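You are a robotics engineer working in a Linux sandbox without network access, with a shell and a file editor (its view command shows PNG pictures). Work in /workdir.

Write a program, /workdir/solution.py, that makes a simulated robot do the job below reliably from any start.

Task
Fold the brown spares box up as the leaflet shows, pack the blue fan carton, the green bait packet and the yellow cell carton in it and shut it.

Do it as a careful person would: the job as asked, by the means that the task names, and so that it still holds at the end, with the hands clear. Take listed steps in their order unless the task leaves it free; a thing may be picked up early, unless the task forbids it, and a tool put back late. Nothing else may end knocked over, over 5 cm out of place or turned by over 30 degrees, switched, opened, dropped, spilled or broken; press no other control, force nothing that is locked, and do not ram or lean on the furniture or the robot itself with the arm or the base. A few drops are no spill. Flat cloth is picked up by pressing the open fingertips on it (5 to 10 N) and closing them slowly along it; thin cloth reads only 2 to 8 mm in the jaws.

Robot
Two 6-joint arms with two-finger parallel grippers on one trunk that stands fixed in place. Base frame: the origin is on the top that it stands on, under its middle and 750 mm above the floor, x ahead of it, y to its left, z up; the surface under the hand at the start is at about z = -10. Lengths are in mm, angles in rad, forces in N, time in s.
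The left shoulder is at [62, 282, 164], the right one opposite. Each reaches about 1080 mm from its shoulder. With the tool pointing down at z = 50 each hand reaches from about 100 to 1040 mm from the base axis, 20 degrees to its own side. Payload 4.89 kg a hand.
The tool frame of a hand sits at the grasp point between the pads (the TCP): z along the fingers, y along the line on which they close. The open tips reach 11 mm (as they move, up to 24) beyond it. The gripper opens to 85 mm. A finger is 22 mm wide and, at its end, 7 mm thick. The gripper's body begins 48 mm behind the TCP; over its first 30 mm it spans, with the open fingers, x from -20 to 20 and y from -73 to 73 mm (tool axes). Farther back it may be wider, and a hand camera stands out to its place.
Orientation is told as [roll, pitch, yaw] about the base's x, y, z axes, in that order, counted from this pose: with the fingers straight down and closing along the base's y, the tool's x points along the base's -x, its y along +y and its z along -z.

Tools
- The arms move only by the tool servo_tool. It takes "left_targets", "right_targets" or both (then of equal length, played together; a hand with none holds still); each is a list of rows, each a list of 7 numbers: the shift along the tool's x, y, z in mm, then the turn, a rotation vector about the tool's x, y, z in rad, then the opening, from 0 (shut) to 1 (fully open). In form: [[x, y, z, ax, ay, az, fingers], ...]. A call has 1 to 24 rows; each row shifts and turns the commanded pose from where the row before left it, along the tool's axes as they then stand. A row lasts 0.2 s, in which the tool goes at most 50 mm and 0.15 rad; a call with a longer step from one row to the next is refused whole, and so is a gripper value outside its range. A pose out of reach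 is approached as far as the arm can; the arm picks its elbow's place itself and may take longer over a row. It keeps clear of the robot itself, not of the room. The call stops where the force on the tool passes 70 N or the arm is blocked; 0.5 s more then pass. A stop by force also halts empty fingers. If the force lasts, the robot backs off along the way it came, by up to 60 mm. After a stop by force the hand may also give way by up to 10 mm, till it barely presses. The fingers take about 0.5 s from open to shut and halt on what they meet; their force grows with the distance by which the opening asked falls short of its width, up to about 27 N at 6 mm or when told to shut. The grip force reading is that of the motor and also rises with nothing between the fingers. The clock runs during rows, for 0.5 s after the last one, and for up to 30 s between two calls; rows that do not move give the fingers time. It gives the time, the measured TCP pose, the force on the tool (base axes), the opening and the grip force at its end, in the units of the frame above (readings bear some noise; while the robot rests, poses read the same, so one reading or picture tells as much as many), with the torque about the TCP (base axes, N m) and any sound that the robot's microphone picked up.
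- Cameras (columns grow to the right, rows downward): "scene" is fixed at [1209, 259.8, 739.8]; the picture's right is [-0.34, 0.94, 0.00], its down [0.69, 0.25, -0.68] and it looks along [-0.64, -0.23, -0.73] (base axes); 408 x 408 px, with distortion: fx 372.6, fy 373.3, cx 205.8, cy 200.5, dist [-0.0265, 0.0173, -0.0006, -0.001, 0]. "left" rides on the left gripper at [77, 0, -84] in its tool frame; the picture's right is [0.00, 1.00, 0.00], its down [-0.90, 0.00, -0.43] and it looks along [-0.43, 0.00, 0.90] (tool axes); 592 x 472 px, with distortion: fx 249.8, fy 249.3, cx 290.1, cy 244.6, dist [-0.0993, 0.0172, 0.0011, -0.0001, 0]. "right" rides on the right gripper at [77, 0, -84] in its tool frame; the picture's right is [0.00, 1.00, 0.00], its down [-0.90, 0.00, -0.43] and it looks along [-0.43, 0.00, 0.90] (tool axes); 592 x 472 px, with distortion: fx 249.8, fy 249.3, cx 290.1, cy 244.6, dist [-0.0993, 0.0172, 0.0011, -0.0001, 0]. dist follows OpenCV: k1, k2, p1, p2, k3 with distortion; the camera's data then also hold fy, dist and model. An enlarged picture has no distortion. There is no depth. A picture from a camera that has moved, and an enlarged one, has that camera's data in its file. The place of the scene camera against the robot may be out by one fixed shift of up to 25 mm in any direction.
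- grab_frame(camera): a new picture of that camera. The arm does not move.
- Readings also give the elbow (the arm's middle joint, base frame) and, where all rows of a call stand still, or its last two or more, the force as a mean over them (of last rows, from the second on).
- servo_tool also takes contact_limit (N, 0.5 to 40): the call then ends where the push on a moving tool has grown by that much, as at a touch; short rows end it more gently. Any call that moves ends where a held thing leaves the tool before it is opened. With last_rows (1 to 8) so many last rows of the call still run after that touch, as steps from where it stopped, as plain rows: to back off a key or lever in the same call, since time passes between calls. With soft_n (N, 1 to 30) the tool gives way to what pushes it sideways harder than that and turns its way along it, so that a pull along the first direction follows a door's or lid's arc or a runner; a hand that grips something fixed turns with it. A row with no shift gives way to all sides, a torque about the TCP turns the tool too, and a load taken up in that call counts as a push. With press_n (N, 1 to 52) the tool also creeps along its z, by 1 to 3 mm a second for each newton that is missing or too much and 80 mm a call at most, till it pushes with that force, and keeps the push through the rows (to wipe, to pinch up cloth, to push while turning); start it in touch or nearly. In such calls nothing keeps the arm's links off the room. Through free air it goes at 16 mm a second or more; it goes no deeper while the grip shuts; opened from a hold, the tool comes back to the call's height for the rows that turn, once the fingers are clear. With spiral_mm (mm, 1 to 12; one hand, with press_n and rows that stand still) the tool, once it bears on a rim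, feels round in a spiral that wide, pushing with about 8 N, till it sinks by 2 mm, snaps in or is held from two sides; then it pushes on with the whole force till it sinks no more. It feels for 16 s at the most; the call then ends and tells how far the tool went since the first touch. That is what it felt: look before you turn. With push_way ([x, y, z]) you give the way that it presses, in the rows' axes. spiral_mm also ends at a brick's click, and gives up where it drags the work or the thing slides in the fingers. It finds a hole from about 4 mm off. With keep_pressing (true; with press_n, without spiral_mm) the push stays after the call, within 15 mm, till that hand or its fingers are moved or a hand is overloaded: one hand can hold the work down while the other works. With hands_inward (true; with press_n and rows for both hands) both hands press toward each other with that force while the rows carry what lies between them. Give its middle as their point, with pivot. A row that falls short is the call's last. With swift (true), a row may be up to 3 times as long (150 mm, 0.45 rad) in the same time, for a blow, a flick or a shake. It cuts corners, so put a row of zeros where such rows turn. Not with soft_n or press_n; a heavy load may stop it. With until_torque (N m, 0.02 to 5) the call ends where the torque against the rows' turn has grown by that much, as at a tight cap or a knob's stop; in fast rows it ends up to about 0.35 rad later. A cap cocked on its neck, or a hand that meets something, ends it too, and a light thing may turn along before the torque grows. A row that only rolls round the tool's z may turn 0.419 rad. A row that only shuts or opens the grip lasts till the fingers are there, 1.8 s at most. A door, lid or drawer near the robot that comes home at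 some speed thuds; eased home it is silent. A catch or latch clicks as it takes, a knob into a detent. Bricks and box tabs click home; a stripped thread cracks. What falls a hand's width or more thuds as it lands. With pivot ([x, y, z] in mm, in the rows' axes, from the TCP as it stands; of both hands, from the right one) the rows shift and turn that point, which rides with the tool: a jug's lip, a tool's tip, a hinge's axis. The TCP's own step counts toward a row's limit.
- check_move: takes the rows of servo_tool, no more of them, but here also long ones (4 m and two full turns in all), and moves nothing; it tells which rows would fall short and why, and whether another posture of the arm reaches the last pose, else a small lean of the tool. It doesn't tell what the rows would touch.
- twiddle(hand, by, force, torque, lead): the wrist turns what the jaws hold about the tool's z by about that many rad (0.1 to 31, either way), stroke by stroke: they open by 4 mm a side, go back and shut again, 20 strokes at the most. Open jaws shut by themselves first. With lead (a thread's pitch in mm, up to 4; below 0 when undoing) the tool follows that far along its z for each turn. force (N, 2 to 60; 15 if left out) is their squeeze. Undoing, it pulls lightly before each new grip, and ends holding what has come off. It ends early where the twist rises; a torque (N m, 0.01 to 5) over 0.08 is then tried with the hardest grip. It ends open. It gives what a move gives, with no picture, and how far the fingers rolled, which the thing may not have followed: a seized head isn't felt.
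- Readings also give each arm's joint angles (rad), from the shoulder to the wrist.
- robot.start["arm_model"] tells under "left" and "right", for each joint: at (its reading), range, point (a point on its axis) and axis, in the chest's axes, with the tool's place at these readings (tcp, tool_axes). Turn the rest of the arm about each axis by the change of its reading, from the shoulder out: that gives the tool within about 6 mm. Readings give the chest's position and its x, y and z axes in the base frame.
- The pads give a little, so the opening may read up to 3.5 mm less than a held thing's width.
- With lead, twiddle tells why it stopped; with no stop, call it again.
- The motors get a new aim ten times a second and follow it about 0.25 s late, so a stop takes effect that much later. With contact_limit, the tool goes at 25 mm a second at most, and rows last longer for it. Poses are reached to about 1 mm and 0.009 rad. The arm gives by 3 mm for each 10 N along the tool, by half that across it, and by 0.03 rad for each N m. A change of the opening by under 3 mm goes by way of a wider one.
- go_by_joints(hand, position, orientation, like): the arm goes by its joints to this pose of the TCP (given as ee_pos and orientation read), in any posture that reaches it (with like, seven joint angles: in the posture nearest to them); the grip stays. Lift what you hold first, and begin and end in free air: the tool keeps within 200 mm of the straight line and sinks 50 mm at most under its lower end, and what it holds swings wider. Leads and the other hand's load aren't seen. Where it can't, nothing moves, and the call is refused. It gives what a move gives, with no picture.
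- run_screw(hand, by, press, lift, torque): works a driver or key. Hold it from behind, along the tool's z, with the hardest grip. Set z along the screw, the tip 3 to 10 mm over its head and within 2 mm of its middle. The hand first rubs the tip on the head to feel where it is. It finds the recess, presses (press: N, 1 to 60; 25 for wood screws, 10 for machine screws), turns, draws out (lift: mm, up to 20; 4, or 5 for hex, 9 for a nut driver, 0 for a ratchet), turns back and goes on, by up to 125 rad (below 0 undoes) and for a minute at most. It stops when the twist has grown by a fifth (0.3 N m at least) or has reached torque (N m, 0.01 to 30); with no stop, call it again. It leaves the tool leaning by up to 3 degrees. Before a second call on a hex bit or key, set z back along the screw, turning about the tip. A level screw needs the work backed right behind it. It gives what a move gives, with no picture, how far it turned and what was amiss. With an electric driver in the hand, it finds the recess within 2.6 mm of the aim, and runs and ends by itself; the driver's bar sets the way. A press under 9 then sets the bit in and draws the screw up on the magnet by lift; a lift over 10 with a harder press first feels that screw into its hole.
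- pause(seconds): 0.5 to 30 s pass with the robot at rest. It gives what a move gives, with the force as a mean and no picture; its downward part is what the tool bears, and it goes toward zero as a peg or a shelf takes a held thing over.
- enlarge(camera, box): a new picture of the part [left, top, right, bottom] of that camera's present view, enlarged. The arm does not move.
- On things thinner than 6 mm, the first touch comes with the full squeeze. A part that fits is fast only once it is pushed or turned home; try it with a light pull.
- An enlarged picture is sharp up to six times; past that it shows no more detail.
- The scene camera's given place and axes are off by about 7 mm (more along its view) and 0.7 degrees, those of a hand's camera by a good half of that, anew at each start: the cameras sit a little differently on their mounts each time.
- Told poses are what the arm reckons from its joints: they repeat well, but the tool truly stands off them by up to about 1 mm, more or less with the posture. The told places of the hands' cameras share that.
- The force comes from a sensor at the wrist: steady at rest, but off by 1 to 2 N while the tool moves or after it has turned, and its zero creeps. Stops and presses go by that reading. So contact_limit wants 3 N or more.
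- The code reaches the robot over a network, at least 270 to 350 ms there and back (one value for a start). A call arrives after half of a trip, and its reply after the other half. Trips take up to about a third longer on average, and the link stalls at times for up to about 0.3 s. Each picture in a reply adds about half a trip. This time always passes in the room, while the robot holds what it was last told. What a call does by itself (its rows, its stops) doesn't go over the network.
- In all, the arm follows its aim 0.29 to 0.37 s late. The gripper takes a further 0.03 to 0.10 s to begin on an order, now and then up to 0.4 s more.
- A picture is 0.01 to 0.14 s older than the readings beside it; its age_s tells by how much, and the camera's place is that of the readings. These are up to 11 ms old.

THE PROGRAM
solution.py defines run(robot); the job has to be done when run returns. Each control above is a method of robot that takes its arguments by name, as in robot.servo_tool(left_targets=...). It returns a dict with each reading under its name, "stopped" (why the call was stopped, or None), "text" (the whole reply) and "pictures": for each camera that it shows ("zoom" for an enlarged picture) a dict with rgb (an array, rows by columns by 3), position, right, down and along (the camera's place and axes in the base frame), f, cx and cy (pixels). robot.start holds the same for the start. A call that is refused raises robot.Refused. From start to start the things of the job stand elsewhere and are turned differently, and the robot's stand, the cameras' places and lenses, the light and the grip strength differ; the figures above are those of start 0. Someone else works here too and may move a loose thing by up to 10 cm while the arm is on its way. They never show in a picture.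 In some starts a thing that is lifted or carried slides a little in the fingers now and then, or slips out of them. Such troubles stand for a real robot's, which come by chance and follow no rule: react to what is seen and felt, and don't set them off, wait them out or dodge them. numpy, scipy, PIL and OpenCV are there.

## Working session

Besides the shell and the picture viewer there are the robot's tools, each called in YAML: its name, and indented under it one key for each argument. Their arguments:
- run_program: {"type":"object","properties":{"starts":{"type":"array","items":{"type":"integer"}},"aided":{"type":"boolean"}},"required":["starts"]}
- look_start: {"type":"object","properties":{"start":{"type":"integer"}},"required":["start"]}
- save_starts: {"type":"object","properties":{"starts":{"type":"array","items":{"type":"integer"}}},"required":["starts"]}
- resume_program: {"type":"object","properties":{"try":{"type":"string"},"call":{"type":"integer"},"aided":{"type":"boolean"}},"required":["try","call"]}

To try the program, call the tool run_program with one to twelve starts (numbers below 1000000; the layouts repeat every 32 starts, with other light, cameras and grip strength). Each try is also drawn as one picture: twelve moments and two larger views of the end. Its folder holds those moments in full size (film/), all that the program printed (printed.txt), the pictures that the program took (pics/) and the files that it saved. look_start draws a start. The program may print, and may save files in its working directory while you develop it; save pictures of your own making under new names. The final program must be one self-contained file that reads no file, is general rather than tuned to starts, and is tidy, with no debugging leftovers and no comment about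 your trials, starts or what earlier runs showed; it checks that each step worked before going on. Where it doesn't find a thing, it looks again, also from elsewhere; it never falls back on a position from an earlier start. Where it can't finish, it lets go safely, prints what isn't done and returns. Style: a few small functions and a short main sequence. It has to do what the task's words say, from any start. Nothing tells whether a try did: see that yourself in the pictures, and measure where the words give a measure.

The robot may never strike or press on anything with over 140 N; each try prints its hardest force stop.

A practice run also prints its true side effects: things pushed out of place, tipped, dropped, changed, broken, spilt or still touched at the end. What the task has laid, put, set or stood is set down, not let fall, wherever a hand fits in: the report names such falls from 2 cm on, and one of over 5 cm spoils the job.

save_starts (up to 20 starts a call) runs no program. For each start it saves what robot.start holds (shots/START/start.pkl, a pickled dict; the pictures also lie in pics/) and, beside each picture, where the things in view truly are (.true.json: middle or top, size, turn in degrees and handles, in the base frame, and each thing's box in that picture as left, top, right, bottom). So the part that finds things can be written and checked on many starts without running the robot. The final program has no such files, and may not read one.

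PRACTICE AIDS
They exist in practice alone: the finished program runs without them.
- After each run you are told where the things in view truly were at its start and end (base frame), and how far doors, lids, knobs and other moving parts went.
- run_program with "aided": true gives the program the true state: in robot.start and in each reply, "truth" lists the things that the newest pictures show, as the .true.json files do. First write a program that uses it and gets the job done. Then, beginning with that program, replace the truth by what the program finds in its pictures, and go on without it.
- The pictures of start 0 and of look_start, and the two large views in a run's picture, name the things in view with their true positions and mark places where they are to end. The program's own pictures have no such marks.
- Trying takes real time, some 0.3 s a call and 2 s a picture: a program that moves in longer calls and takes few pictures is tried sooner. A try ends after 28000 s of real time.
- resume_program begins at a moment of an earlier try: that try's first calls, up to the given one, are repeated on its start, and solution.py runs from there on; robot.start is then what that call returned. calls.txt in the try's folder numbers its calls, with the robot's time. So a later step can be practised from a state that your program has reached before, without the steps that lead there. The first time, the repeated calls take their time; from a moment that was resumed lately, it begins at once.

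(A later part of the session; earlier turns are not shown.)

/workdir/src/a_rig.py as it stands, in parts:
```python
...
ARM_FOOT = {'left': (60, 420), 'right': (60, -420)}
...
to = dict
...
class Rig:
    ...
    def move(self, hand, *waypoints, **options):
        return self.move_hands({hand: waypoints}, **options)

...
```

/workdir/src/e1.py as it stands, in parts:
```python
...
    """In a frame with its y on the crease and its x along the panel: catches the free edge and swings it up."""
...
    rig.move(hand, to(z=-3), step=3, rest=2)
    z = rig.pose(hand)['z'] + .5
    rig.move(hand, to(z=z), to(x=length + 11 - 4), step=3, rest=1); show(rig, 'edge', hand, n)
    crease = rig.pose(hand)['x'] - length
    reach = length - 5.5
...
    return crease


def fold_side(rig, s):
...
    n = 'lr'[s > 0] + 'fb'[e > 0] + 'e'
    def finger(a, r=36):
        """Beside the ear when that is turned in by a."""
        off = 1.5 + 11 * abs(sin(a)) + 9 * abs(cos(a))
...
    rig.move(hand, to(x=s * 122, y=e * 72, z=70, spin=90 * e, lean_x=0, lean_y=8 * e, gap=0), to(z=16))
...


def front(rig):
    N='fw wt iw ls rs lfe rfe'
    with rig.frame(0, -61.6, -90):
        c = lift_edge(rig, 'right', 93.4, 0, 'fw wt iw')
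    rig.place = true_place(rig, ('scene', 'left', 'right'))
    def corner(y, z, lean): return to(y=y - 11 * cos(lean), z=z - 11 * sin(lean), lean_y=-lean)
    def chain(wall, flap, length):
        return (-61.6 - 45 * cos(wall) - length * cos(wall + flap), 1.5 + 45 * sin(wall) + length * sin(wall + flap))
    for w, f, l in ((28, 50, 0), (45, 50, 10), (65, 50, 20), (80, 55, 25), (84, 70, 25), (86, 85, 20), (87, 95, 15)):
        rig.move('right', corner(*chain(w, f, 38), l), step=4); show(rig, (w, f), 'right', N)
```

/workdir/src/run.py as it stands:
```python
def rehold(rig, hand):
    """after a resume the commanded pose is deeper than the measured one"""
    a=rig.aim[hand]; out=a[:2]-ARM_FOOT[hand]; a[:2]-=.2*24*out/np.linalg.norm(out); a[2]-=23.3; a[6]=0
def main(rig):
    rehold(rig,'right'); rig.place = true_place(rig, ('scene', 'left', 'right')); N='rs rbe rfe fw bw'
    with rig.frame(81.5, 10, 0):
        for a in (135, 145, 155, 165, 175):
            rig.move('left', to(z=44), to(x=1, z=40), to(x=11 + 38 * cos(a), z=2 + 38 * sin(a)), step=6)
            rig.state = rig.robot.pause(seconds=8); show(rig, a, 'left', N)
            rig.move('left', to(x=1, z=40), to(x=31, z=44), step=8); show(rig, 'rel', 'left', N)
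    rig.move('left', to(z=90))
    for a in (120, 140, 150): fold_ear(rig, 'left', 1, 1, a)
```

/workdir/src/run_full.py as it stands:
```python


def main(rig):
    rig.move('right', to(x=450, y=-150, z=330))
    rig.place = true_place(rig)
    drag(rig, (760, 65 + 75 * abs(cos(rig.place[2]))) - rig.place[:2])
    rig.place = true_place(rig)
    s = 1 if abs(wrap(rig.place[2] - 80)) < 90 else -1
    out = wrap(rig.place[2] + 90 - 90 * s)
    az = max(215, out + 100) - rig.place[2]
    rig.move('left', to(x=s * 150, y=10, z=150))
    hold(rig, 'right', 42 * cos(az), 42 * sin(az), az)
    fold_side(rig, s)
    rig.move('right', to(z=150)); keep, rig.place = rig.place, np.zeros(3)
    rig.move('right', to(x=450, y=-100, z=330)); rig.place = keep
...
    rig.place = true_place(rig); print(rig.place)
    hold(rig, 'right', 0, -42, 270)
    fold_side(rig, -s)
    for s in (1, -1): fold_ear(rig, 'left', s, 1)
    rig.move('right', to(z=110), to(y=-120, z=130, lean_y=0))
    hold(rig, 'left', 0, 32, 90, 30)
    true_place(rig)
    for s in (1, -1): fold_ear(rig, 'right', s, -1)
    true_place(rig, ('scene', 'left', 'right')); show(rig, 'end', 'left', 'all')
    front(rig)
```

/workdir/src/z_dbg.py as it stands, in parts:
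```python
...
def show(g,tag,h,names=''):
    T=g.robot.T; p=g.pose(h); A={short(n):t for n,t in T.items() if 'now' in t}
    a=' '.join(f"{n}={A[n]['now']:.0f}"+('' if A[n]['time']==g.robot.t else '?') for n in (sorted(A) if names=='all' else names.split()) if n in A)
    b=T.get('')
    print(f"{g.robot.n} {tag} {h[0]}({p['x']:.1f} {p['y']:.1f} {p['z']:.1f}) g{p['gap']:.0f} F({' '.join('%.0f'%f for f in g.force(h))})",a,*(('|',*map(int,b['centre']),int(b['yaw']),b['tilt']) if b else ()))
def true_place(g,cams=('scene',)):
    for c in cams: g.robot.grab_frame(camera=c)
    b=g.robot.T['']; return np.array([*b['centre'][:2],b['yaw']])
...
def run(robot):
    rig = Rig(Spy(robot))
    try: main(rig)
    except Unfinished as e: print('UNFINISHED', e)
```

run_program:
  starts: [25]
  aided: true

```text
start 25: the program ran to its end; ended at 225 s after 78 calls; force stops 0; side effects: spares box is still touched; picture: runs/027_start25/film.png
truly, at the start (base frame, mm): brown spares box middle [703.0, 31.0, -8.0], turned -90.0 degrees; blue fan carton middle [313.0, -34.0, 11.0], turned -82.0 degrees; brown spares box inside top [704.0, 31.0, -7.0], turned -90.0 degrees; green bait packet middle [397.0, -18.0, 11.0], turned -79.0 degrees; yellow cell carton middle [480.0, -2.0, 12.0], turned -76.0 degrees; brown spares box right front ear middle [615.0, -73.0, -8.0], turned to -0.0 degrees (shut 90.0, open 0.0); brown spares box left front ear middle [616.0, 135.0, -8.0], turned to -0.0 degrees (shut 90.0, open 0.0); narrow parts board middle [397.0, -18.0, -4.0], turned -79.0 degrees; brown spares box left side middle [703.0, 135.0, -8.0], turned to -0.0 degrees (shut 90.0, open 0.0); brown spares box right side middle [702.0, -73.0, -8.0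], turned to -0.0 degrees (shut 90.0, open 0.0); brown spares box inner wall middle [567.0, 31.0, -8.0], turned to 0.0 degrees (shut 90.0, open 0.0); brown spares box wall top middle [592.0, 31.0, -8.0], turned to -0.0 degrees (shut 90.0, open 0.0); brown spares box front wall middle [618.0, 31.0, -8.0], turned to -0.0 degrees (shut 90.0, open 0.0); box leaflet middle [864.0, -276.0, 123.0], turned 174.0 degrees; brown spares box left back ear middle [787.0, 135.0, -8.0], turned to 0.0 degrees (shut 90.0, open 0.0); brown spares box right back ear middle [786.0, -73.0, -8.0], turned to 0.0 degrees (shut 90.0, open 0.0)
truly, at the end (base frame, mm): brown spares box middle [715.0, 129.0, -9.0], turned -16.0 degrees; blue fan carton middle [313.0, -34.0, 11.0], turned -82.0 degrees; brown spares box inside top [715.0, 131.0, -7.0], turned -16.0 degrees; green bait packet middle [397.0, -18.0, 11.0], turned -79.0 degrees; yellow cell carton middle [480.0, -2.0, 12.0], turned -76.0 degrees; brown spares box back wall middle [738.0, 210.0, -8.0], turned to 0.5 degrees (shut 90.0, open 0.0); brown spares box right back ear middle [790.0, 176.0, 16.0], turned to 72.3 degrees (shut 90.0, open 0.0); brown spares box left front ear middle [642.0, 81.0, 16.0], turned to 73.8 degrees (shut 90.0, open 0.0); brown spares box left back ear middle [676.0, 214.0, 16.0], turned to 61.2 degrees (shut 90.0, open 0.0); brown spares box front wall middle [691.0, 48.0, -8.0], turned to 0.6 degrees (shut 90.0, open 0.0); brown spares box right front ear middle [750.0, 49.0, 16.0], turned to 72.1 degrees (shut 90.0, open 0.0); brown spares box right side middle [795.0, 106.0, 14.0], turned to 85.0 degrees (shut 90.0, open 0.0); brown spares box wall top middle [684.0, 23.0, -8.0], turned to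 -0.6 degrees (shut 90.0, open 0.0); brown spares box left side middle [635.0, 152.0, 14.0], turned to 85.3 degrees (shut 90.0, open 0.0); brown spares box inner wall middle [677.0, -1.0, -8.0], turned to -0.7 degrees (shut 90.0, open 0.0); brown spares box lid middle [760.0, 286.0, -8.0], turned to -0.2 degrees (shut 90.0, open 0.0)
truly, parts that move: brown spares box right front ear turns from 90 (shut) to 0 (open) degrees: -0 at the start, -31.9 to 124.5 on the way, 72.1 at the end; brown spares box left front ear turns from 90 (shut) to 0 (open) degrees: -0 at the start, -37.4 to 128.3 on the way, 73.8 at the end; brown spares box left side turns from 90 (shut) to 0 (open) degrees: -0 at the start, -0 to 148.8 on the way, 85.3 at the end; brown spares box right side turns from 90 (shut) to 0 (open) degrees: -0 at the start, -0 to 147.6 on the way, 85 at the end; brown spares box inner wall turns from 90 (shut) to 0 (open) degrees: 0 at the start, -0.7 to 0 on the way, -0.7 at the end; brown spares box wall top turns from 90 (shut) to 0 (open) degrees: -0 at the start, -0.6 to -0 on the way, -0.6 at the end; brown spares box front wall turns from 90 (shut) to 0 (open) degrees: -0 at the start, -0.1 to 1 on the way, 0.6 at the end; brown spares box left back ear turns from 90 (shut) to 0 (open) degrees: 0 at the start, -37.3 to 107 on the way, 61.2 at the end
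15 edge l(55.5 0.3 0.9) g0 F(7 1 -2) ls=0 | 761 64 -8 -92 0
16 45 l(43.3 -0.4 30.7) g0 F(12 2 2) ls=41 | 761 63 -8 -92 0
18 over l(-21.4 -0.0 25.2) g0 F(7 4 12) ls=149 | 761 63 -9 -92 0
19 rel l(21.2 0.6 80.2) g0 F(1 -0 -2) ls=88 | 761 63 -8 -92 0
23 grip l(-81.8 -0.0 13.9) g3 F(-0 -1 -1) ls=90 rs=0 | 760 65 -8 -92 0
24 carry l(-82.6 0.0 13.9) g3 F(0 -0 0) ls=90 rs=0 | 759 100 -8 -56 0
25 carry l(-82.0 -0.1 13.8) g3 F(0 -0 1) ls=90 rs=0 | 719 129 -8 -20 0
[719. 129. -20.]
32 hold r(-0.8 -42.2 6.7) g0 F(-1 3 40)  | 719 129 -8 -20 0
35 edge l(55.8 -0.1 3.2) g0 F(13 -1 -1) rs=4 | 719 129 -8 -20 0
36 45 l(43.1 0.7 31.6) g0 F(9 1 3) rs=44 | 718 129 -8 -20 0
38 over l(-20.4 0.2 25.7) g0 F(7 0 12) rs=148 | 718 129 -9 -19 0
39 rel l(20.7 0.0 79.6) g0 F(-0 0 -1) rs=87 | 718 129 -8 -19 0
42 ear l(43.7 51.6 15.3) g0 F(-1 2 -2) rbe=125 ls=88 rs=88 | 713 126 -8 -16 0
43 rel l(65.1 93.9 69.9) g0 F(-0 0 -3) rbe=72 ls=88 rs=85 | 713 126 -8 -16 0
46 ear l(-42.9 51.4 15.5) g0 F(-0 2 -2) lbe=107 ls=91 rs=85 | 714 126 -8 -16 0
47 rel l(-64.4 94.5 70.0) g0 F(-0 1 -2) lbe=61 ls=88 rs=85 | 714 126 -8 -16 0
51 hold l(0.4 32.8 7.7) g0 F(-2 -5 48)  | 713 126 -9 -16 0
55 ear r(42.9 -50.8 16.4) g0 F(1 0 0) rfe=124 ls=88 rs=88 | 713 126 -9 -16 0
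56 rel r(64.3 -93.4 69.8) g0 F(2 0 -1) rfe=72 ls=88 rs=85 | 713 127 -9 -17 0
59 ear r(-43.9 -50.9 15.9) g0 F(3 -1 -0) lfe=128 ls=88 rs=85 | 713 127 -9 -17 0
60 rel r(-64.6 -94.4 70.4) g0 F(2 0 -1) lfe=74 ls=85 rs=85 | 713 127 -9 -17 0
63 end l(0.5 33.7 7.7) g0 F(-2 -3 48) bw=0 fw=-0 iw=0 l=-0 lbe=61 lfe=74 llw=0? ls=85 rbe=72 rfe=72 rlw=1? rs=85 wt=0 | 713 127 -9 -17 0
66 edge r(107.9 0.9 0.8) g0 F(22 2 3) fw=-0 wt=-0 iw=0 | 714 129 -9 -16 0
68 45 r(77.4 -0.1 62.0) g0 F(0 2 -1) fw=1 wt=-1 iw=-1 | 715 129 -9 -16 0
72 (28, 50) r(-6.1 -120.4 60.3) g0 F(2 -0 0) fw=1 wt=-1 iw=-1 ls=85 rs=85 lfe=74 rfe=72 | 715 129 -9 -16 0
73 (45, 50) r(-6.1 -101.4 69.3) g0 F(2 0 -0) fw=1 wt=-1 iw=-1 ls=85 rs=85 lfe=74 rfe=72 | 715 129 -9 -16 0
74 (65, 50) r(-6.0 -75.4 73.7) g0 F(2 0 -0) fw=1 wt=-1 iw=-1 ls=85 rs=85 lfe=74 rfe=72 | 715 129 -9 -16 0
75 (80, 55) r(-6.5 -53.0 68.6) g0 F(2 1 -1) fw=1 wt=-1 iw=-1 ls=85 rs=85 lfe=74 rfe=72 | 715 129 -9 -16 0
76 (84, 70) r(-6.3 -42.6 58.6) g0 F(2 0 -1) fw=1 wt=-1 iw=-1 ls=85 rs=85 lfe=74 rfe=72 | 715 129 -9 -16 0
77 (86, 85) r(-6.3 -38.5 49.7) g0 F(2 0 -0) fw=1 wt=-1 iw=-1 ls=85 rs=85 lfe=74 rfe=72 | 715 129 -9 -16 0
78 (87, 95) r(-6.1 -37.0 42.9) g0 F(2 0 -1) fw=1 wt=-1 iw=-1 ls=85 rs=85 lfe=74 rfe=72 | 715 129 -9 -16 0
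```

```bash
cd /workdir && python3 - <<'EOF'
s=open('src/e1.py').read()
a=s.index("    rig.move(hand, to(z=-3), step=3, rest=2)"); b=s.index("    crease = rig.pose")
s=s[:a]+'''    rig.move(hand, to(z=-2), to(x=length + 11 - 3.5), step=3, rest=1); show(rig, 'edge', hand, n)
    z = -1
'''+s[b:]
s=s.replace("lean_x=0, lean_y=8 * e, gap=0), to(z=16))","lean_x=0, lean_y=4 * e, gap=0), to(z=7))")
open('src/e1.py','w').write(s)
s=open('src/run_full.py').read()
s=s.replace("    true_place(rig)\n","    rig.place = true_place(rig)\n").replace("    true_place(rig, (","    rig.place = true_place(rig, (")
open('src/run_full.py','w').write(s)
s=open('src/z_dbg.py').read()
s+='''def rehold(rig, hand):
    a=rig.aim[hand]; out=a[:2]-ARM_FOOT[hand]; a[:2]-=.2*24*out/np.linalg.norm(out); a[2]-=23.3; a[6]=0
ALL=('scene','left','right')
'''
open('src/z_dbg.py','w').write(s)
f=open('src/run_full.py').read()
open('src/run.py','w').write("def main(rig):\n    rehold(rig,'right'); rig.place = true_place(rig); s=-1\n"+f[f.index("    fold_side(rig, -s)"):])
EOF
cat src/a_rig.py src/z_dbg.py src/e1.py src/run.py > solution.py
```

```text
(no output)
```

resume_program:
  try: "027_start25"
  call: 32
  aided: true

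```text
start 25: the program ran to its end; ended at 224 s after 45 calls; force stops 0; side effects: spares box is still touched; picture: runs/028_start25/film.png
truly, at the start (base frame, mm): brown spares box middle [703.0, 31.0, -8.0], turned -90.0 degrees; blue fan carton middle [313.0, -34.0, 11.0], turned -82.0 degrees; brown spares box inside top [704.0, 31.0, -7.0], turned -90.0 degrees; green bait packet middle [397.0, -18.0, 11.0], turned -79.0 degrees; yellow cell carton middle [480.0, -2.0, 12.0], turned -76.0 degrees; brown spares box right front ear middle [615.0, -73.0, -8.0], turned to -0.0 degrees (shut 90.0, open 0.0); brown spares box left front ear middle [616.0, 135.0, -8.0], turned to -0.0 degrees (shut 90.0, open 0.0); narrow parts board middle [397.0, -18.0, -4.0], turned -79.0 degrees; brown spares box left side middle [703.0, 135.0, -8.0], turned to -0.0 degrees (shut 90.0, open 0.0); brown spares box right side middle [702.0, -73.0, -8.0], turned to -0.0 degrees (shut 90.0, open 0.0); brown spares box inner wall middle [567.0, 31.0, -8.0], turned to 0.0 degrees (shut 90.0, open 0.0); brown spares box wall top middle [592.0, 31.0, -8.0], turned to -0.0 degrees (shut 90.0, open 0.0); brown spares box front wall middle [618.0, 31.0, -8.0], turned to -0.0 degrees (shut 90.0, open 0.0); box leaflet middle [864.0, -276.0, 123.0], turned 174.0 degrees; brown spares box left back ear middle [787.0, 135.0, -8.0], turned to 0.0 degrees (shut 90.0, open 0.0); brown spares box right back ear middle [786.0, -73.0, -8.0], turned to 0.0 degrees (shut 90.0, open 0.0)
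truly, at the end (base frame, mm): brown spares box middle [718.0, 129.0, -9.0], turned -19.0 degrees; blue fan carton middle [313.0, -34.0, 11.0], turned -82.0 degrees; brown spares box inside top [719.0, 131.0, -7.0], turned -19.0 degrees; green bait packet middle [397.0, -18.0, 11.0], turned -79.0 degrees; yellow cell carton middle [480.0, -2.0, 12.0], turned -76.0 degrees; brown spares box back wall middle [746.0, 209.0, -8.0], turned to 1.1 degrees (shut 90.0, open 0.0); brown spares box right back ear middle [796.0, 172.0, 15.0], turned to 71.0 degrees (shut 90.0, open 0.0); brown spares box left back ear middle [685.0, 212.0, 15.0], turned to 69.1 degrees (shut 90.0, open 0.0); brown spares box right front ear middle [749.0, 47.0, 16.0], turned to 70.5 degrees (shut 90.0, open 0.0); brown spares box left front ear middle [643.0, 84.0, 16.0], turned to 70.7 degrees (shut 90.0, open 0.0); brown spares box front wall middle [690.0, 50.0, -8.0], turned to 0.2 degrees (shut 90.0, open 0.0); brown spares box right side middle [796.0, 102.0, 14.0], turned to 86.5 degrees (shut 90.0, open 0.0); brown spares box wall top middle [682.0, 25.0, -8.0], turned to 1.9 degrees (shut 90.0, open 0.0); brown spares box left side middle [640.0, 157.0, 14.0], turned to 86.7 degrees (shut 90.0, open 0.0); brown spares box inner wall middle [673.0, 1.0, -8.0], turned to -1.5 degrees (shut 90.0, open 0.0); brown spares box lid middle [773.0, 283.0, -7.0], turned to -0.1 degrees (shut 90.0, open 0.0)
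truly, parts that move: brown spares box right front ear turns from 90 (shut) to 0 (open) degrees: -0 at the start, -35.8 to 122.3 on the way, 70.5 at the end; brown spares box left front ear turns from 90 (shut) to 0 (open) degrees: -0 at the start, -37.4 to 122.6 on the way, 70.7 at the end; brown spares box left side turns from 90 (shut) to 0 (open) degrees: -0 at the start, -0 to 148.8 on the way, 86.7 at the end; brown spares box right side turns from 90 (shut) to 0 (open) degrees: -0 at the start, -0 to 148.4 on the way, 86.5 at the end; brown spares box inner wall turns from 90 (shut) to 0 (open) degrees: 0 at the start, -1.5 to 0 on the way, -1.5 at the end; brown spares box wall top turns from 90 (shut) to 0 (open) degrees: -0 at the start, -0 to 1.9 on the way, 1.9 at the end; brown spares box front wall turns from 90 (shut) to 0 (open) degrees: -0 at the start, -0.1 to 0.4 on the way, 0.2 at the end; brown spares box left back ear turns from 90 (shut) to 0 (open) degrees: 0 at the start, -37.3 to 120.1 on the way, 69.1 at the end
3 edge l(56.2 0.1 0.2) g0 F(7 0 2) rs=0 | 719 129 -8 -20 0
4 45 l(44.8 0.8 29.9) g0 F(11 2 4) rs=41 | 718 129 -8 -20 0
6 over l(-18.1 -0.2 24.4) g0 F(11 -1 9) rs=148 | 718 129 -9 -20 0
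7 rel l(22.1 -0.1 78.8) g0 F(-0 0 -1) rs=88 | 718 129 -8 -19 0
10 ear l(44.5 51.4 6.8) g0 F(-0 2 -2) rbe=123 ls=88 rs=89 | 718 128 -8 -19 0
11 rel l(65.4 93.6 70.5) g0 F(-0 1 -3) rbe=71 ls=88 rs=87 | 718 128 -8 -19 0
14 ear l(-42.9 50.0 7.0) g0 F(-0 2 -2) lbe=120 ls=90 rs=87 | 718 128 -8 -19 0
15 rel l(-64.0 93.1 70.9) g0 F(-0 1 -2) lbe=69 ls=88 rs=87 | 718 128 -8 -19 0
19 hold l(1.1 31.9 7.6) g0 F(-1 -5 46)  | 717 127 -9 -20 0
23 ear r(43.9 -50.0 7.6) g0 F(2 -1 -1) rfe=122 ls=88 rs=89 | 717 127 -9 -20 0
24 rel r(65.9 -91.8 70.6) g0 F(2 0 -1) rfe=71 ls=88 rs=86 | 717 127 -9 -20 0
27 ear r(-42.7 -49.8 8.7) g0 F(2 -1 -0) lfe=123 ls=89 rs=86 | 717 128 -9 -19 0
28 rel r(-63.1 -91.5 73.0) g0 F(2 0 -0) lfe=71 ls=87 rs=86 | 717 128 -9 -19 0
31 end l(3.3 34.3 7.7) g0 F(-1 -4 45) bw=1 fw=0 iw=-0 l=-0 lbe=69 lfe=71 llw=0? ls=87 rbe=71 rfe=70 rlw=0? rs=86 wt=-0 | 717 128 -9 -19 0
33 edge r(105.5 0.8 1.3) g0 F(15 1 3) fw=-0 wt=-0 iw=-0 | 718 128 -9 -19 0
35 45 r(72.4 0.8 64.4) g0 F(0 2 -0) fw=0 wt=2 iw=-2 | 718 129 -9 -19 0
39 (28, 50) r(0.7 -118.7 62.3) g0 F(2 -0 -0) fw=0 wt=2 iw=-2 ls=87 rs=86 lfe=71 rfe=70 | 718 129 -9 -19 0
40 (45, 50) r(1.0 -99.0 71.8) g0 F(2 -0 -0) fw=0 wt=2 iw=-2 ls=87 rs=86 lfe=71 rfe=70 | 718 129 -9 -19 0
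41 (65, 50) r(0.9 -72.4 74.7) g0 F(2 1 -0) fw=0 wt=2 iw=-2 ls=87 rs=86 lfe=71 rfe=70 | 718 129 -9 -19 0
42 (80, 55) r(0.5 -50.7 69.9) g0 F(2 -0 -0) fw=0 wt=2 iw=-2 ls=87 rs=86 lfe=71 rfe=70 | 718 129 -9 -19 0
43 (84, 70) r(0.6 -40.1 59.6) g0 F(2 1 -0) fw=0 wt=2 iw=-2 ls=87 rs=86 lfe=71 rfe=70 | 718 129 -9 -19 0
44 (86, 85) r(0.4 -36.2 50.2) g0 F(2 1 -0) fw=0 wt=2 iw=-2 ls=87 rs=86 lfe=71 rfe=70 | 718 129 -9 -19 0
45 (87, 95) r(0.4 -35.1 43.9) g0 F(2 0 -0) fw=0 wt=2 iw=-2 ls=87 rs=86 lfe=71 rfe=70 | 718 129 -9 -19 0
```

```bash
cd /workdir && ls && ls src runs | tail -50 && cat src/a_rig.py src/z_dbg.py src/e1.py src/run_full.py src/run.py
```

```text
data.py
lib0.py
lib1.py
pics
runs
shots
solution.py
src
st1.py
st2.py
start0
tab.py
view
vis.py
runs:
003_start6
004_start6
005_start25
006_start25
007_start25
008_start25
009_start25
010_start25
011_start25
012_start25
013_start25
014_start25
015_start25
016_start2
016_start25
016_start39
017_start25
018_start25
019_start25
020_start25
021_start25
022_start25
023_start25
024_start25
025_start25
026_start25
027_start25
028_start25

src:
a_rig.py
e1.py
run.py
run_full.py
z_dbg.py
from contextlib import contextmanager

import cv2
import numpy as np
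from scipy.optimize import least_squares
from scipy.spatial.transform import Rotation

TABLE = -10.0
DOWN = np.diag([-1.0, 1.0, -1.0])
ARM_FOOT = {'left': (60, 420), 'right': (60, -420)}
LEAST_SPIN = {'left': -15, 'right': 15}
FIELDS = ('x', 'y', 'z', 'spin', 'lean_x', 'lean_y', 'gap')
to = dict


class Unfinished(Exception):
    """A step failed and could not be put right."""


def sin(degrees):
    return np.sin(np.radians(degrees))


def cos(degrees):
    return np.cos(np.radians(degrees))


def wrap(degrees, period=360):
    return (degrees + period / 2) % period - period / 2


def turned(points, degrees):
    return np.asarray(points, float) @ [[cos(degrees), sin(degrees)], [-sin(degrees), cos(degrees)]]


def placed(points, place):
    """Points of a frame that lies at place = (x, y, yaw), in the base frame."""
    return turned(points, place[2]) + place[:2]


def tip_length(gap):
    """How far the fingertips reach beyond the TCP."""
    return np.sqrt(57.5 ** 2 - (gap / 2 - 5.7) ** 2) - 33.4


def tool_frame(pose):
    lean = Rotation.from_rotvec([-pose[5], pose[4], 0], degrees=True)
    axes = (lean * Rotation.from_euler('z', pose[3] - 180, degrees=True)).as_matrix() @ DOWN
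    return pose[:3] + [0, 0, TABLE] - tip_length(pose[6]) * axes[:, 2], axes


def servo_row(start, end):
    (here, axes), (there, new_axes) = tool_frame(start), tool_frame(end)
    turn = Rotation.from_matrix(axes.T @ new_axes).as_rotvec()
    return np.r_[(there - here) @ axes, turn, np.clip(end[6] / 85, 0, 1)].round(7).tolist()


class Rig:
    """Moves the hands through waypoints given in the frame that lies at self.place.

    A pose holds FIELDS: the point between the fingertips (z above the table), the azimuth of the
    hand's camera, the degrees by which the wrist leans toward x and y, and the opening in mm.
    """

    def __init__(self, robot):
        self.robot, self.state, self.place = robot, robot.start, np.zeros(3)
        self.aim = {hand: self.measured(hand) for hand in ARM_FOOT}

    @contextmanager
    def frame(self, x, y, yaw):
        """Within this block waypoints are given in a frame set in the present one."""
        outer = self.place
        self.place = np.r_[placed((x, y), outer), outer[2] + yaw]
        try:
            yield
        finally:
            self.place = outer

    def measured(self, hand):
        turn = Rotation.from_euler('xyz', self.state[hand + '_orientation'])
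        up, gap = turn.apply([0, 0, 1]), min(self.state[hand + '_opening'], 85)
        lean = np.degrees(up[:2]) / np.sinc(np.arccos(min(up[2], 1)) / np.pi)
        spin = (Rotation.from_rotvec([lean[1], -lean[0], 0], degrees=True) * turn).as_rotvec(degrees=True)[2]
        tip = self.state[hand + '_ee_pos'] - tip_length(gap) * up - [0, 0, TABLE]
        return np.r_[tip, (spin + 180 - LEAST_SPIN[hand]) % 360 + LEAST_SPIN[hand], lean, gap]

    def local(self, pose):
        yaw = self.place[2]
        values = np.r_[turned(pose[:2] - self.place[:2], -yaw), pose[2], pose[3] - yaw, turned(pose[4:6], -yaw), pose[6]]
        return dict(zip(FIELDS, values))

    def pose(self, hand):
        return self.local(self.measured(hand))

    def force(self, hand):
        force = self.state[hand + '_wrist_force']
        return np.r_[turned(force[:2], -self.place[2]), force[2]]

    def changed(self, hand, pose, change):
        p = np.array(list({**self.local(pose), **change}.values()), float)
        spin = (p[3] + self.place[2] - LEAST_SPIN[hand]) % 360 + LEAST_SPIN[hand]
        return np.r_[placed(p[:2], self.place), p[2], spin, turned(p[4:6], self.place[2]), p[6]]

    def move(self, hand, *waypoints, **options):
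        return self.move_hands({hand: waypoints}, **options)

    def move_hands(self, ways, step=30, rest=0):
        """Each waypoint names the fields that change. Tells whether the move ran to its end."""
        paths = {hand: [self.aim[hand]] for hand in ways}
        for changes in zip(*ways.values()):
            ends = {hand: self.changed(hand, paths[hand][-1], change) for hand, change in zip(ways, changes)}
            spans = [ends[hand] - paths[hand][-1] for hand in ways]
            rows = 1 + int(max(max(np.linalg.norm(s[:3]) / step, np.linalg.norm(s[3:6]) / 8) for s in spans))
            for hand, path in paths.items():
                path.extend(np.linspace(path[-1], ends[hand], rows + 1)[1:])
        for path in paths.values():
            path.extend([path[-1]] * rest)
        for first in range(0, len(path) - 1, 24):
            parts = {hand: path[first:first + 25] for hand, path in paths.items()}
            self.state = self.robot.servo_tool(
                **{hand + '_targets': list(map(servo_row, part, part[1:])) for hand, part in parts.items()})
            self.aim.update({hand: part[-1] for hand, part in parts.items()})
            if self.state['stopped'] or 'out of reach' in self.state['text']:
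                for hand in self.aim if self.state['stopped'] else ways:
                    self.aim[hand] = np.r_[self.measured(hand)[:6], self.aim[hand][6]]
                return False
        return True


np.set_printoptions(suppress=True,precision=1,linewidth=200)
class Spy:
    def __init__(s,robot): s.r=robot; s.start=robot.start; s.Refused=robot.Refused; s.T={}; s.t=robot.start.get('time',0); s.n=0; s.take(robot.start)
    def take(s,r):
        s.t=r.get('time',s.t)
        for t in r.get('truth') or []: s.T[t['name'].replace('brown spares box','').strip()]=dict(t,time=s.t)
    def __getattr__(s,n):
        def f(**kw):
            r=getattr(s.r,n)(**kw); s.n+=1; s.take(r)
            if n in('servo_tool','pause'):
                odd=[l[:130] for l in r['text'].split('\n') if not l.startswith(('time','left_','right_','chest','left joints','right joints','stops so'))]
                if odd: print('  !',s.n,odd)
                if STRICT and (r['stopped'] or 'out of reach' in r['text']): raise Unfinished('stop')
            return r
        return f
def short(n): return ''.join(w[0] for w in n.split())
def show(g,tag,h,names=''):
    T=g.robot.T; p=g.pose(h); A={short(n):t for n,t in T.items() if 'now' in t}
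    a=' '.join(f"{n}={A[n]['now']:.0f}"+('' if A[n]['time']==g.robot.t else '?') for n in (sorted(A) if names=='all' else names.split()) if n in A)
    b=T.get('')
    print(f"{g.robot.n} {tag} {h[0]}({p['x']:.1f} {p['y']:.1f} {p['z']:.1f}) g{p['gap']:.0f} F({' '.join('%.0f'%f for f in g.force(h))})",a,*(('|',*map(int,b['centre']),int(b['yaw']),b['tilt']) if b else ()))
def true_place(g,cams=('scene',)):
    for c in cams: g.robot.grab_frame(camera=c)
    b=g.robot.T['']; return np.array([*b['centre'][:2],b['yaw']])
STRICT=True
def run(robot):
    rig = Rig(Spy(robot))
    try: main(rig)
    except Unfinished as e: print('UNFINISHED', e)
def rehold(rig, hand):
    a=rig.aim[hand]; out=a[:2]-ARM_FOOT[hand]; a[:2]-=.2*24*out/np.linalg.norm(out); a[2]-=23.3; a[6]=0
ALL=('scene','left','right')


def press(rig, hand, depth):
    """Bears on the card under the shut fingers; the arm yields outward, so the aim is drawn in."""
    pose = rig.local(rig.aim[hand])
    out = turned(rig.aim[hand][:2] - ARM_FOOT[hand], -rig.place[2])
    x, y = (pose['x'], pose['y']) - 0.2 * depth * out / np.linalg.norm(out)
    touch = 3 + 11 * sin(np.hypot(pose['lean_x'], pose['lean_y']))
    rig.move(hand, to(z=touch + 8))
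    rig.move(hand, to(z=touch), to(x=x, y=y, z=touch - depth), step=4, rest=1)


def drag(rig, shift):
    rig.move('left', to(x=0, y=20, z=120, spin=180 - rig.place[2], lean_x=0, lean_y=0, gap=0))
    press(rig, 'left', 8)
    x, y = turned(shift, -rig.place[2]) / 0.85 + (0, 20)
    rig.move('left', to(x=x, y=y), step=10, rest=1)
    rig.move('left', to(z=150))


def hold(rig, hand, x, y, azimuth, lean=25):
    rig.move(hand, to(x=x, y=y, z=110, spin=azimuth, lean_x=lean * cos(azimuth), lean_y=lean * sin(azimuth), gap=0))
    press(rig, hand, 24)
    show(rig, 'hold', hand)


def lift_edge(rig, hand, length, spin, n='', rise=1):
    """In a frame with its y on the crease and its x along the panel: catches the free edge and swings it up."""
    rig.move(hand, to(x=length + 20, y=0, z=75, spin=spin, lean_x=0, lean_y=0, gap=0), to(z=8))
    rig.move(hand, to(z=-2), to(x=length + 11 - 3.5), step=3, rest=1); show(rig, 'edge', hand, n)
    z = -1
    crease = rig.pose(hand)['x'] - length
    reach = length - 5.5
    rig.move(hand, *[to(x=crease + reach * cos(a), z=z + rise * reach * sin(a)) for a in [0, 0, *np.arange(0, 45, 150 / length)]]); show(rig, '45', hand, n)
    return crease


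def fold_side(rig, s):
    n = 'ls' if s < 0 else 'rs'
    with rig.frame(s * 81.5, 10, 90 - 90 * s):
        c = lift_edge(rig, 'left', 45, min((0, 180), key=lambda a: abs(wrap(a + rig.place[2] - 110))), n)
        rig.move('left', *[to(x=c + u, z=z) for u, z in ((22, 36), (0, 36), (-14, 35), (-27, 29), (-35, 17))], step=5)
        rig.robot.pause(seconds=8); show(rig, 'over', 'left', n)
        rig.move('left', to(x=c - 10, z=40), to(x=c + 10, z=44), to(z=80), step=8); show(rig, 'rel', 'left', n)


def carry(rig, s, places):
    spin = min((90, 270), key=lambda a: abs(wrap(a + (rig.place[2] + places[-1][2]) / 2 - 165)))
    grip = to(x=s * 81.5, y=0, z=14, spin=spin, lean_x=0, lean_y=0, gap=0)
    rig.move('left', to(grip, z=110, gap=45), to(z=14))
    rig.move('left', to(grip, gap=24), to(gap=12), grip, rest=3); show(rig, 'grip', 'left', 'ls rs')
    for rig.place in places:
        rig.move('left', grip, step=15); show(rig, 'carry', 'left', 'ls rs')
    rig.move('left', to(gap=12), to(gap=24), to(gap=45), rest=3)
    rig.move('left', to(z=110))


def fold_ear(rig, hand, s, e, angle=125):
    n = 'lr'[s > 0] + 'fb'[e > 0] + 'e'
    def finger(a, r=36):
        """Beside the ear when that is turned in by a."""
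        off = 1.5 + 11 * abs(sin(a)) + 9 * abs(cos(a))
        return to(x=s * (82 - r * sin(a) + off * cos(a)), y=e * (58.3 + r * cos(a) + off * sin(a)))
    rig.move(hand, to(x=s * 122, y=e * 72, z=70, spin=90 * e, lean_x=0, lean_y=4 * e, gap=0), to(z=7))
    rig.move(hand, *[finger(a) for a in np.linspace(-20, angle, 9)], step=8)
    rig.robot.pause(seconds=4); show(rig, 'ear', hand, n + ' ls rs')
    rig.move(hand, *[finger(a) for a in np.linspace(angle, 50, 5)], to(z=70), step=15); show(rig, 'rel', hand, n + ' ls rs')


def front(rig):
    N='fw wt iw ls rs lfe rfe'
    with rig.frame(0, -61.6, -90):
        c = lift_edge(rig, 'right', 93.4, 0, 'fw wt iw')
    rig.place = true_place(rig, ('scene', 'left', 'right'))
    def corner(y, z, lean): return to(y=y - 11 * cos(lean), z=z - 11 * sin(lean), lean_y=-lean)
    def chain(wall, flap, length):
        return (-61.6 - 45 * cos(wall) - length * cos(wall + flap), 1.5 + 45 * sin(wall) + length * sin(wall + flap))
    for w, f, l in ((28, 50, 0), (45, 50, 10), (65, 50, 20), (80, 55, 25), (84, 70, 25), (86, 85, 20), (87, 95, 15)):
        rig.move('right', corner(*chain(w, f, 38), l), step=4); show(rig, (w, f), 'right', N)


def main(rig):
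    rig.move('right', to(x=450, y=-150, z=330))
    rig.place = true_place(rig)
    drag(rig, (760, 65 + 75 * abs(cos(rig.place[2]))) - rig.place[:2])
    rig.place = true_place(rig)
    s = 1 if abs(wrap(rig.place[2] - 80)) < 90 else -1
    out = wrap(rig.place[2] + 90 - 90 * s)
    az = max(215, out + 100) - rig.place[2]
    rig.move('left', to(x=s * 150, y=10, z=150))
    hold(rig, 'right', 42 * cos(az), 42 * sin(az), az)
    fold_side(rig, s)
    rig.move('right', to(z=150)); keep, rig.place = rig.place, np.zeros(3)
    rig.move('right', to(x=450, y=-100, z=330)); rig.place = keep
    carry(rig, s, [np.array([760, 100, rig.place[2] / 2 - 10]), np.array([720, 130, -20.])])
    rig.move('left', to(x=-s * 140, y=40, z=90, spin=180))
    rig.place = true_place(rig); print(rig.place)
    hold(rig, 'right', 0, -42, 270)
    fold_side(rig, -s)
    for s in (1, -1): fold_ear(rig, 'left', s, 1)
    rig.move('right', to(z=110), to(y=-120, z=130, lean_y=0))
    hold(rig, 'left', 0, 32, 90, 30)
    rig.place = true_place(rig)
    for s in (1, -1): fold_ear(rig, 'right', s, -1)
    rig.place = true_place(rig, ('scene', 'left', 'right')); show(rig, 'end', 'left', 'all')
    front(rig)
def main(rig):
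    rehold(rig,'right'); rig.place = true_place(rig); s=-1
    fold_side(rig, -s)
    for s in (1, -1): fold_ear(rig, 'left', s, 1)
    rig.move('right', to(z=110), to(y=-120, z=130, lean_y=0))
    hold(rig, 'left', 0, 32, 90, 30)
    rig.place = true_place(rig)
    for s in (1, -1): fold_ear(rig, 'right', s, -1)
    rig.place = true_place(rig, ('scene', 'left', 'right')); show(rig, 'end', 'left', 'all')
    front(rig)
```

```bash
cd /workdir; cat data.py vis.py tab.py
```

```text
import json,pickle,glob,os,numpy as np
IDS=[i for i in sorted(int(x) for x in os.listdir('shots')) if os.path.exists(f'shots/{i}/start.pkl')]
def load(i):
    th={}
    for f in glob.glob(f'shots/{i}/pics/*.true.json'):
        for t in json.load(open(f))['things']: th[t['name']]=t
    return pickle.load(open(f'shots/{i}/start.pkl','rb')),th
import numpy as np, cv2
def project(p,P):
    d=np.asarray(P,float)-p['position']
    z=d@p['along']; x=d@p['right']/z; y=d@p['down']/z
    if 'dist' in p:
        k1,k2,p1,p2,k3=p['dist']; r=x*x+y*y; f=1+k1*r+k2*r*r+k3*r**3
        x,y=x*f+2*p1*x*y+p2*(r+2*x*x), y*f+p1*(r+2*y*y)+2*p2*x*y
    uv=np.stack([p['f']*x+p['cx'],p.get('fy',p['f'])*y+p['cy']],-1)
    uv[z<=0]=-1e4
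    return uv
def ortho(p,c,yaw,z,xr,yr,s):
    xs=np.arange(xr[0],xr[1],1/s); ys=np.arange(yr[0],yr[1],1/s)
    Y,X=np.meshgrid(ys,xs)
    P=np.stack([c[0]+np.cos(yaw)*X-np.sin(yaw)*Y,c[1]+np.sin(yaw)*X+np.cos(yaw)*Y,np.full_like(X,z)],-1)
    uv=project(p,P).astype(np.float32)
    return cv2.remap(p['rgb'],uv[...,0],uv[...,1],cv2.INTER_CUBIC)
import json,pickle,glob,os
import numpy as np
from PIL import Image
ids=sorted(int(x) for x in os.listdir('shots'))
for i in ids:
    th={}
    for c in ['scene','right','left']:
        p=f'shots/{i}/pics/000_{c}.true.json'
        if not os.path.exists(p): continue
        for t in json.load(open(p))['things']: th[t['name']]=t
    if not th: continue
    s=pickle.load(open(f'shots/{i}/start.pkl','rb'))
    print(i,'L',s['left_ee_pos'],'R',s['right_ee_pos'],'cam',s['pictures']['scene']['position'],s['pictures']['scene']['rgb'].shape,s['pictures']['left']['rgb'].shape,s['pictures']['left']['f'])
    for n,t in th.items():
        if 'size' in t and 'centre' in t: print('    ',n,t['centre'],t['size'],t['yaw'])
```

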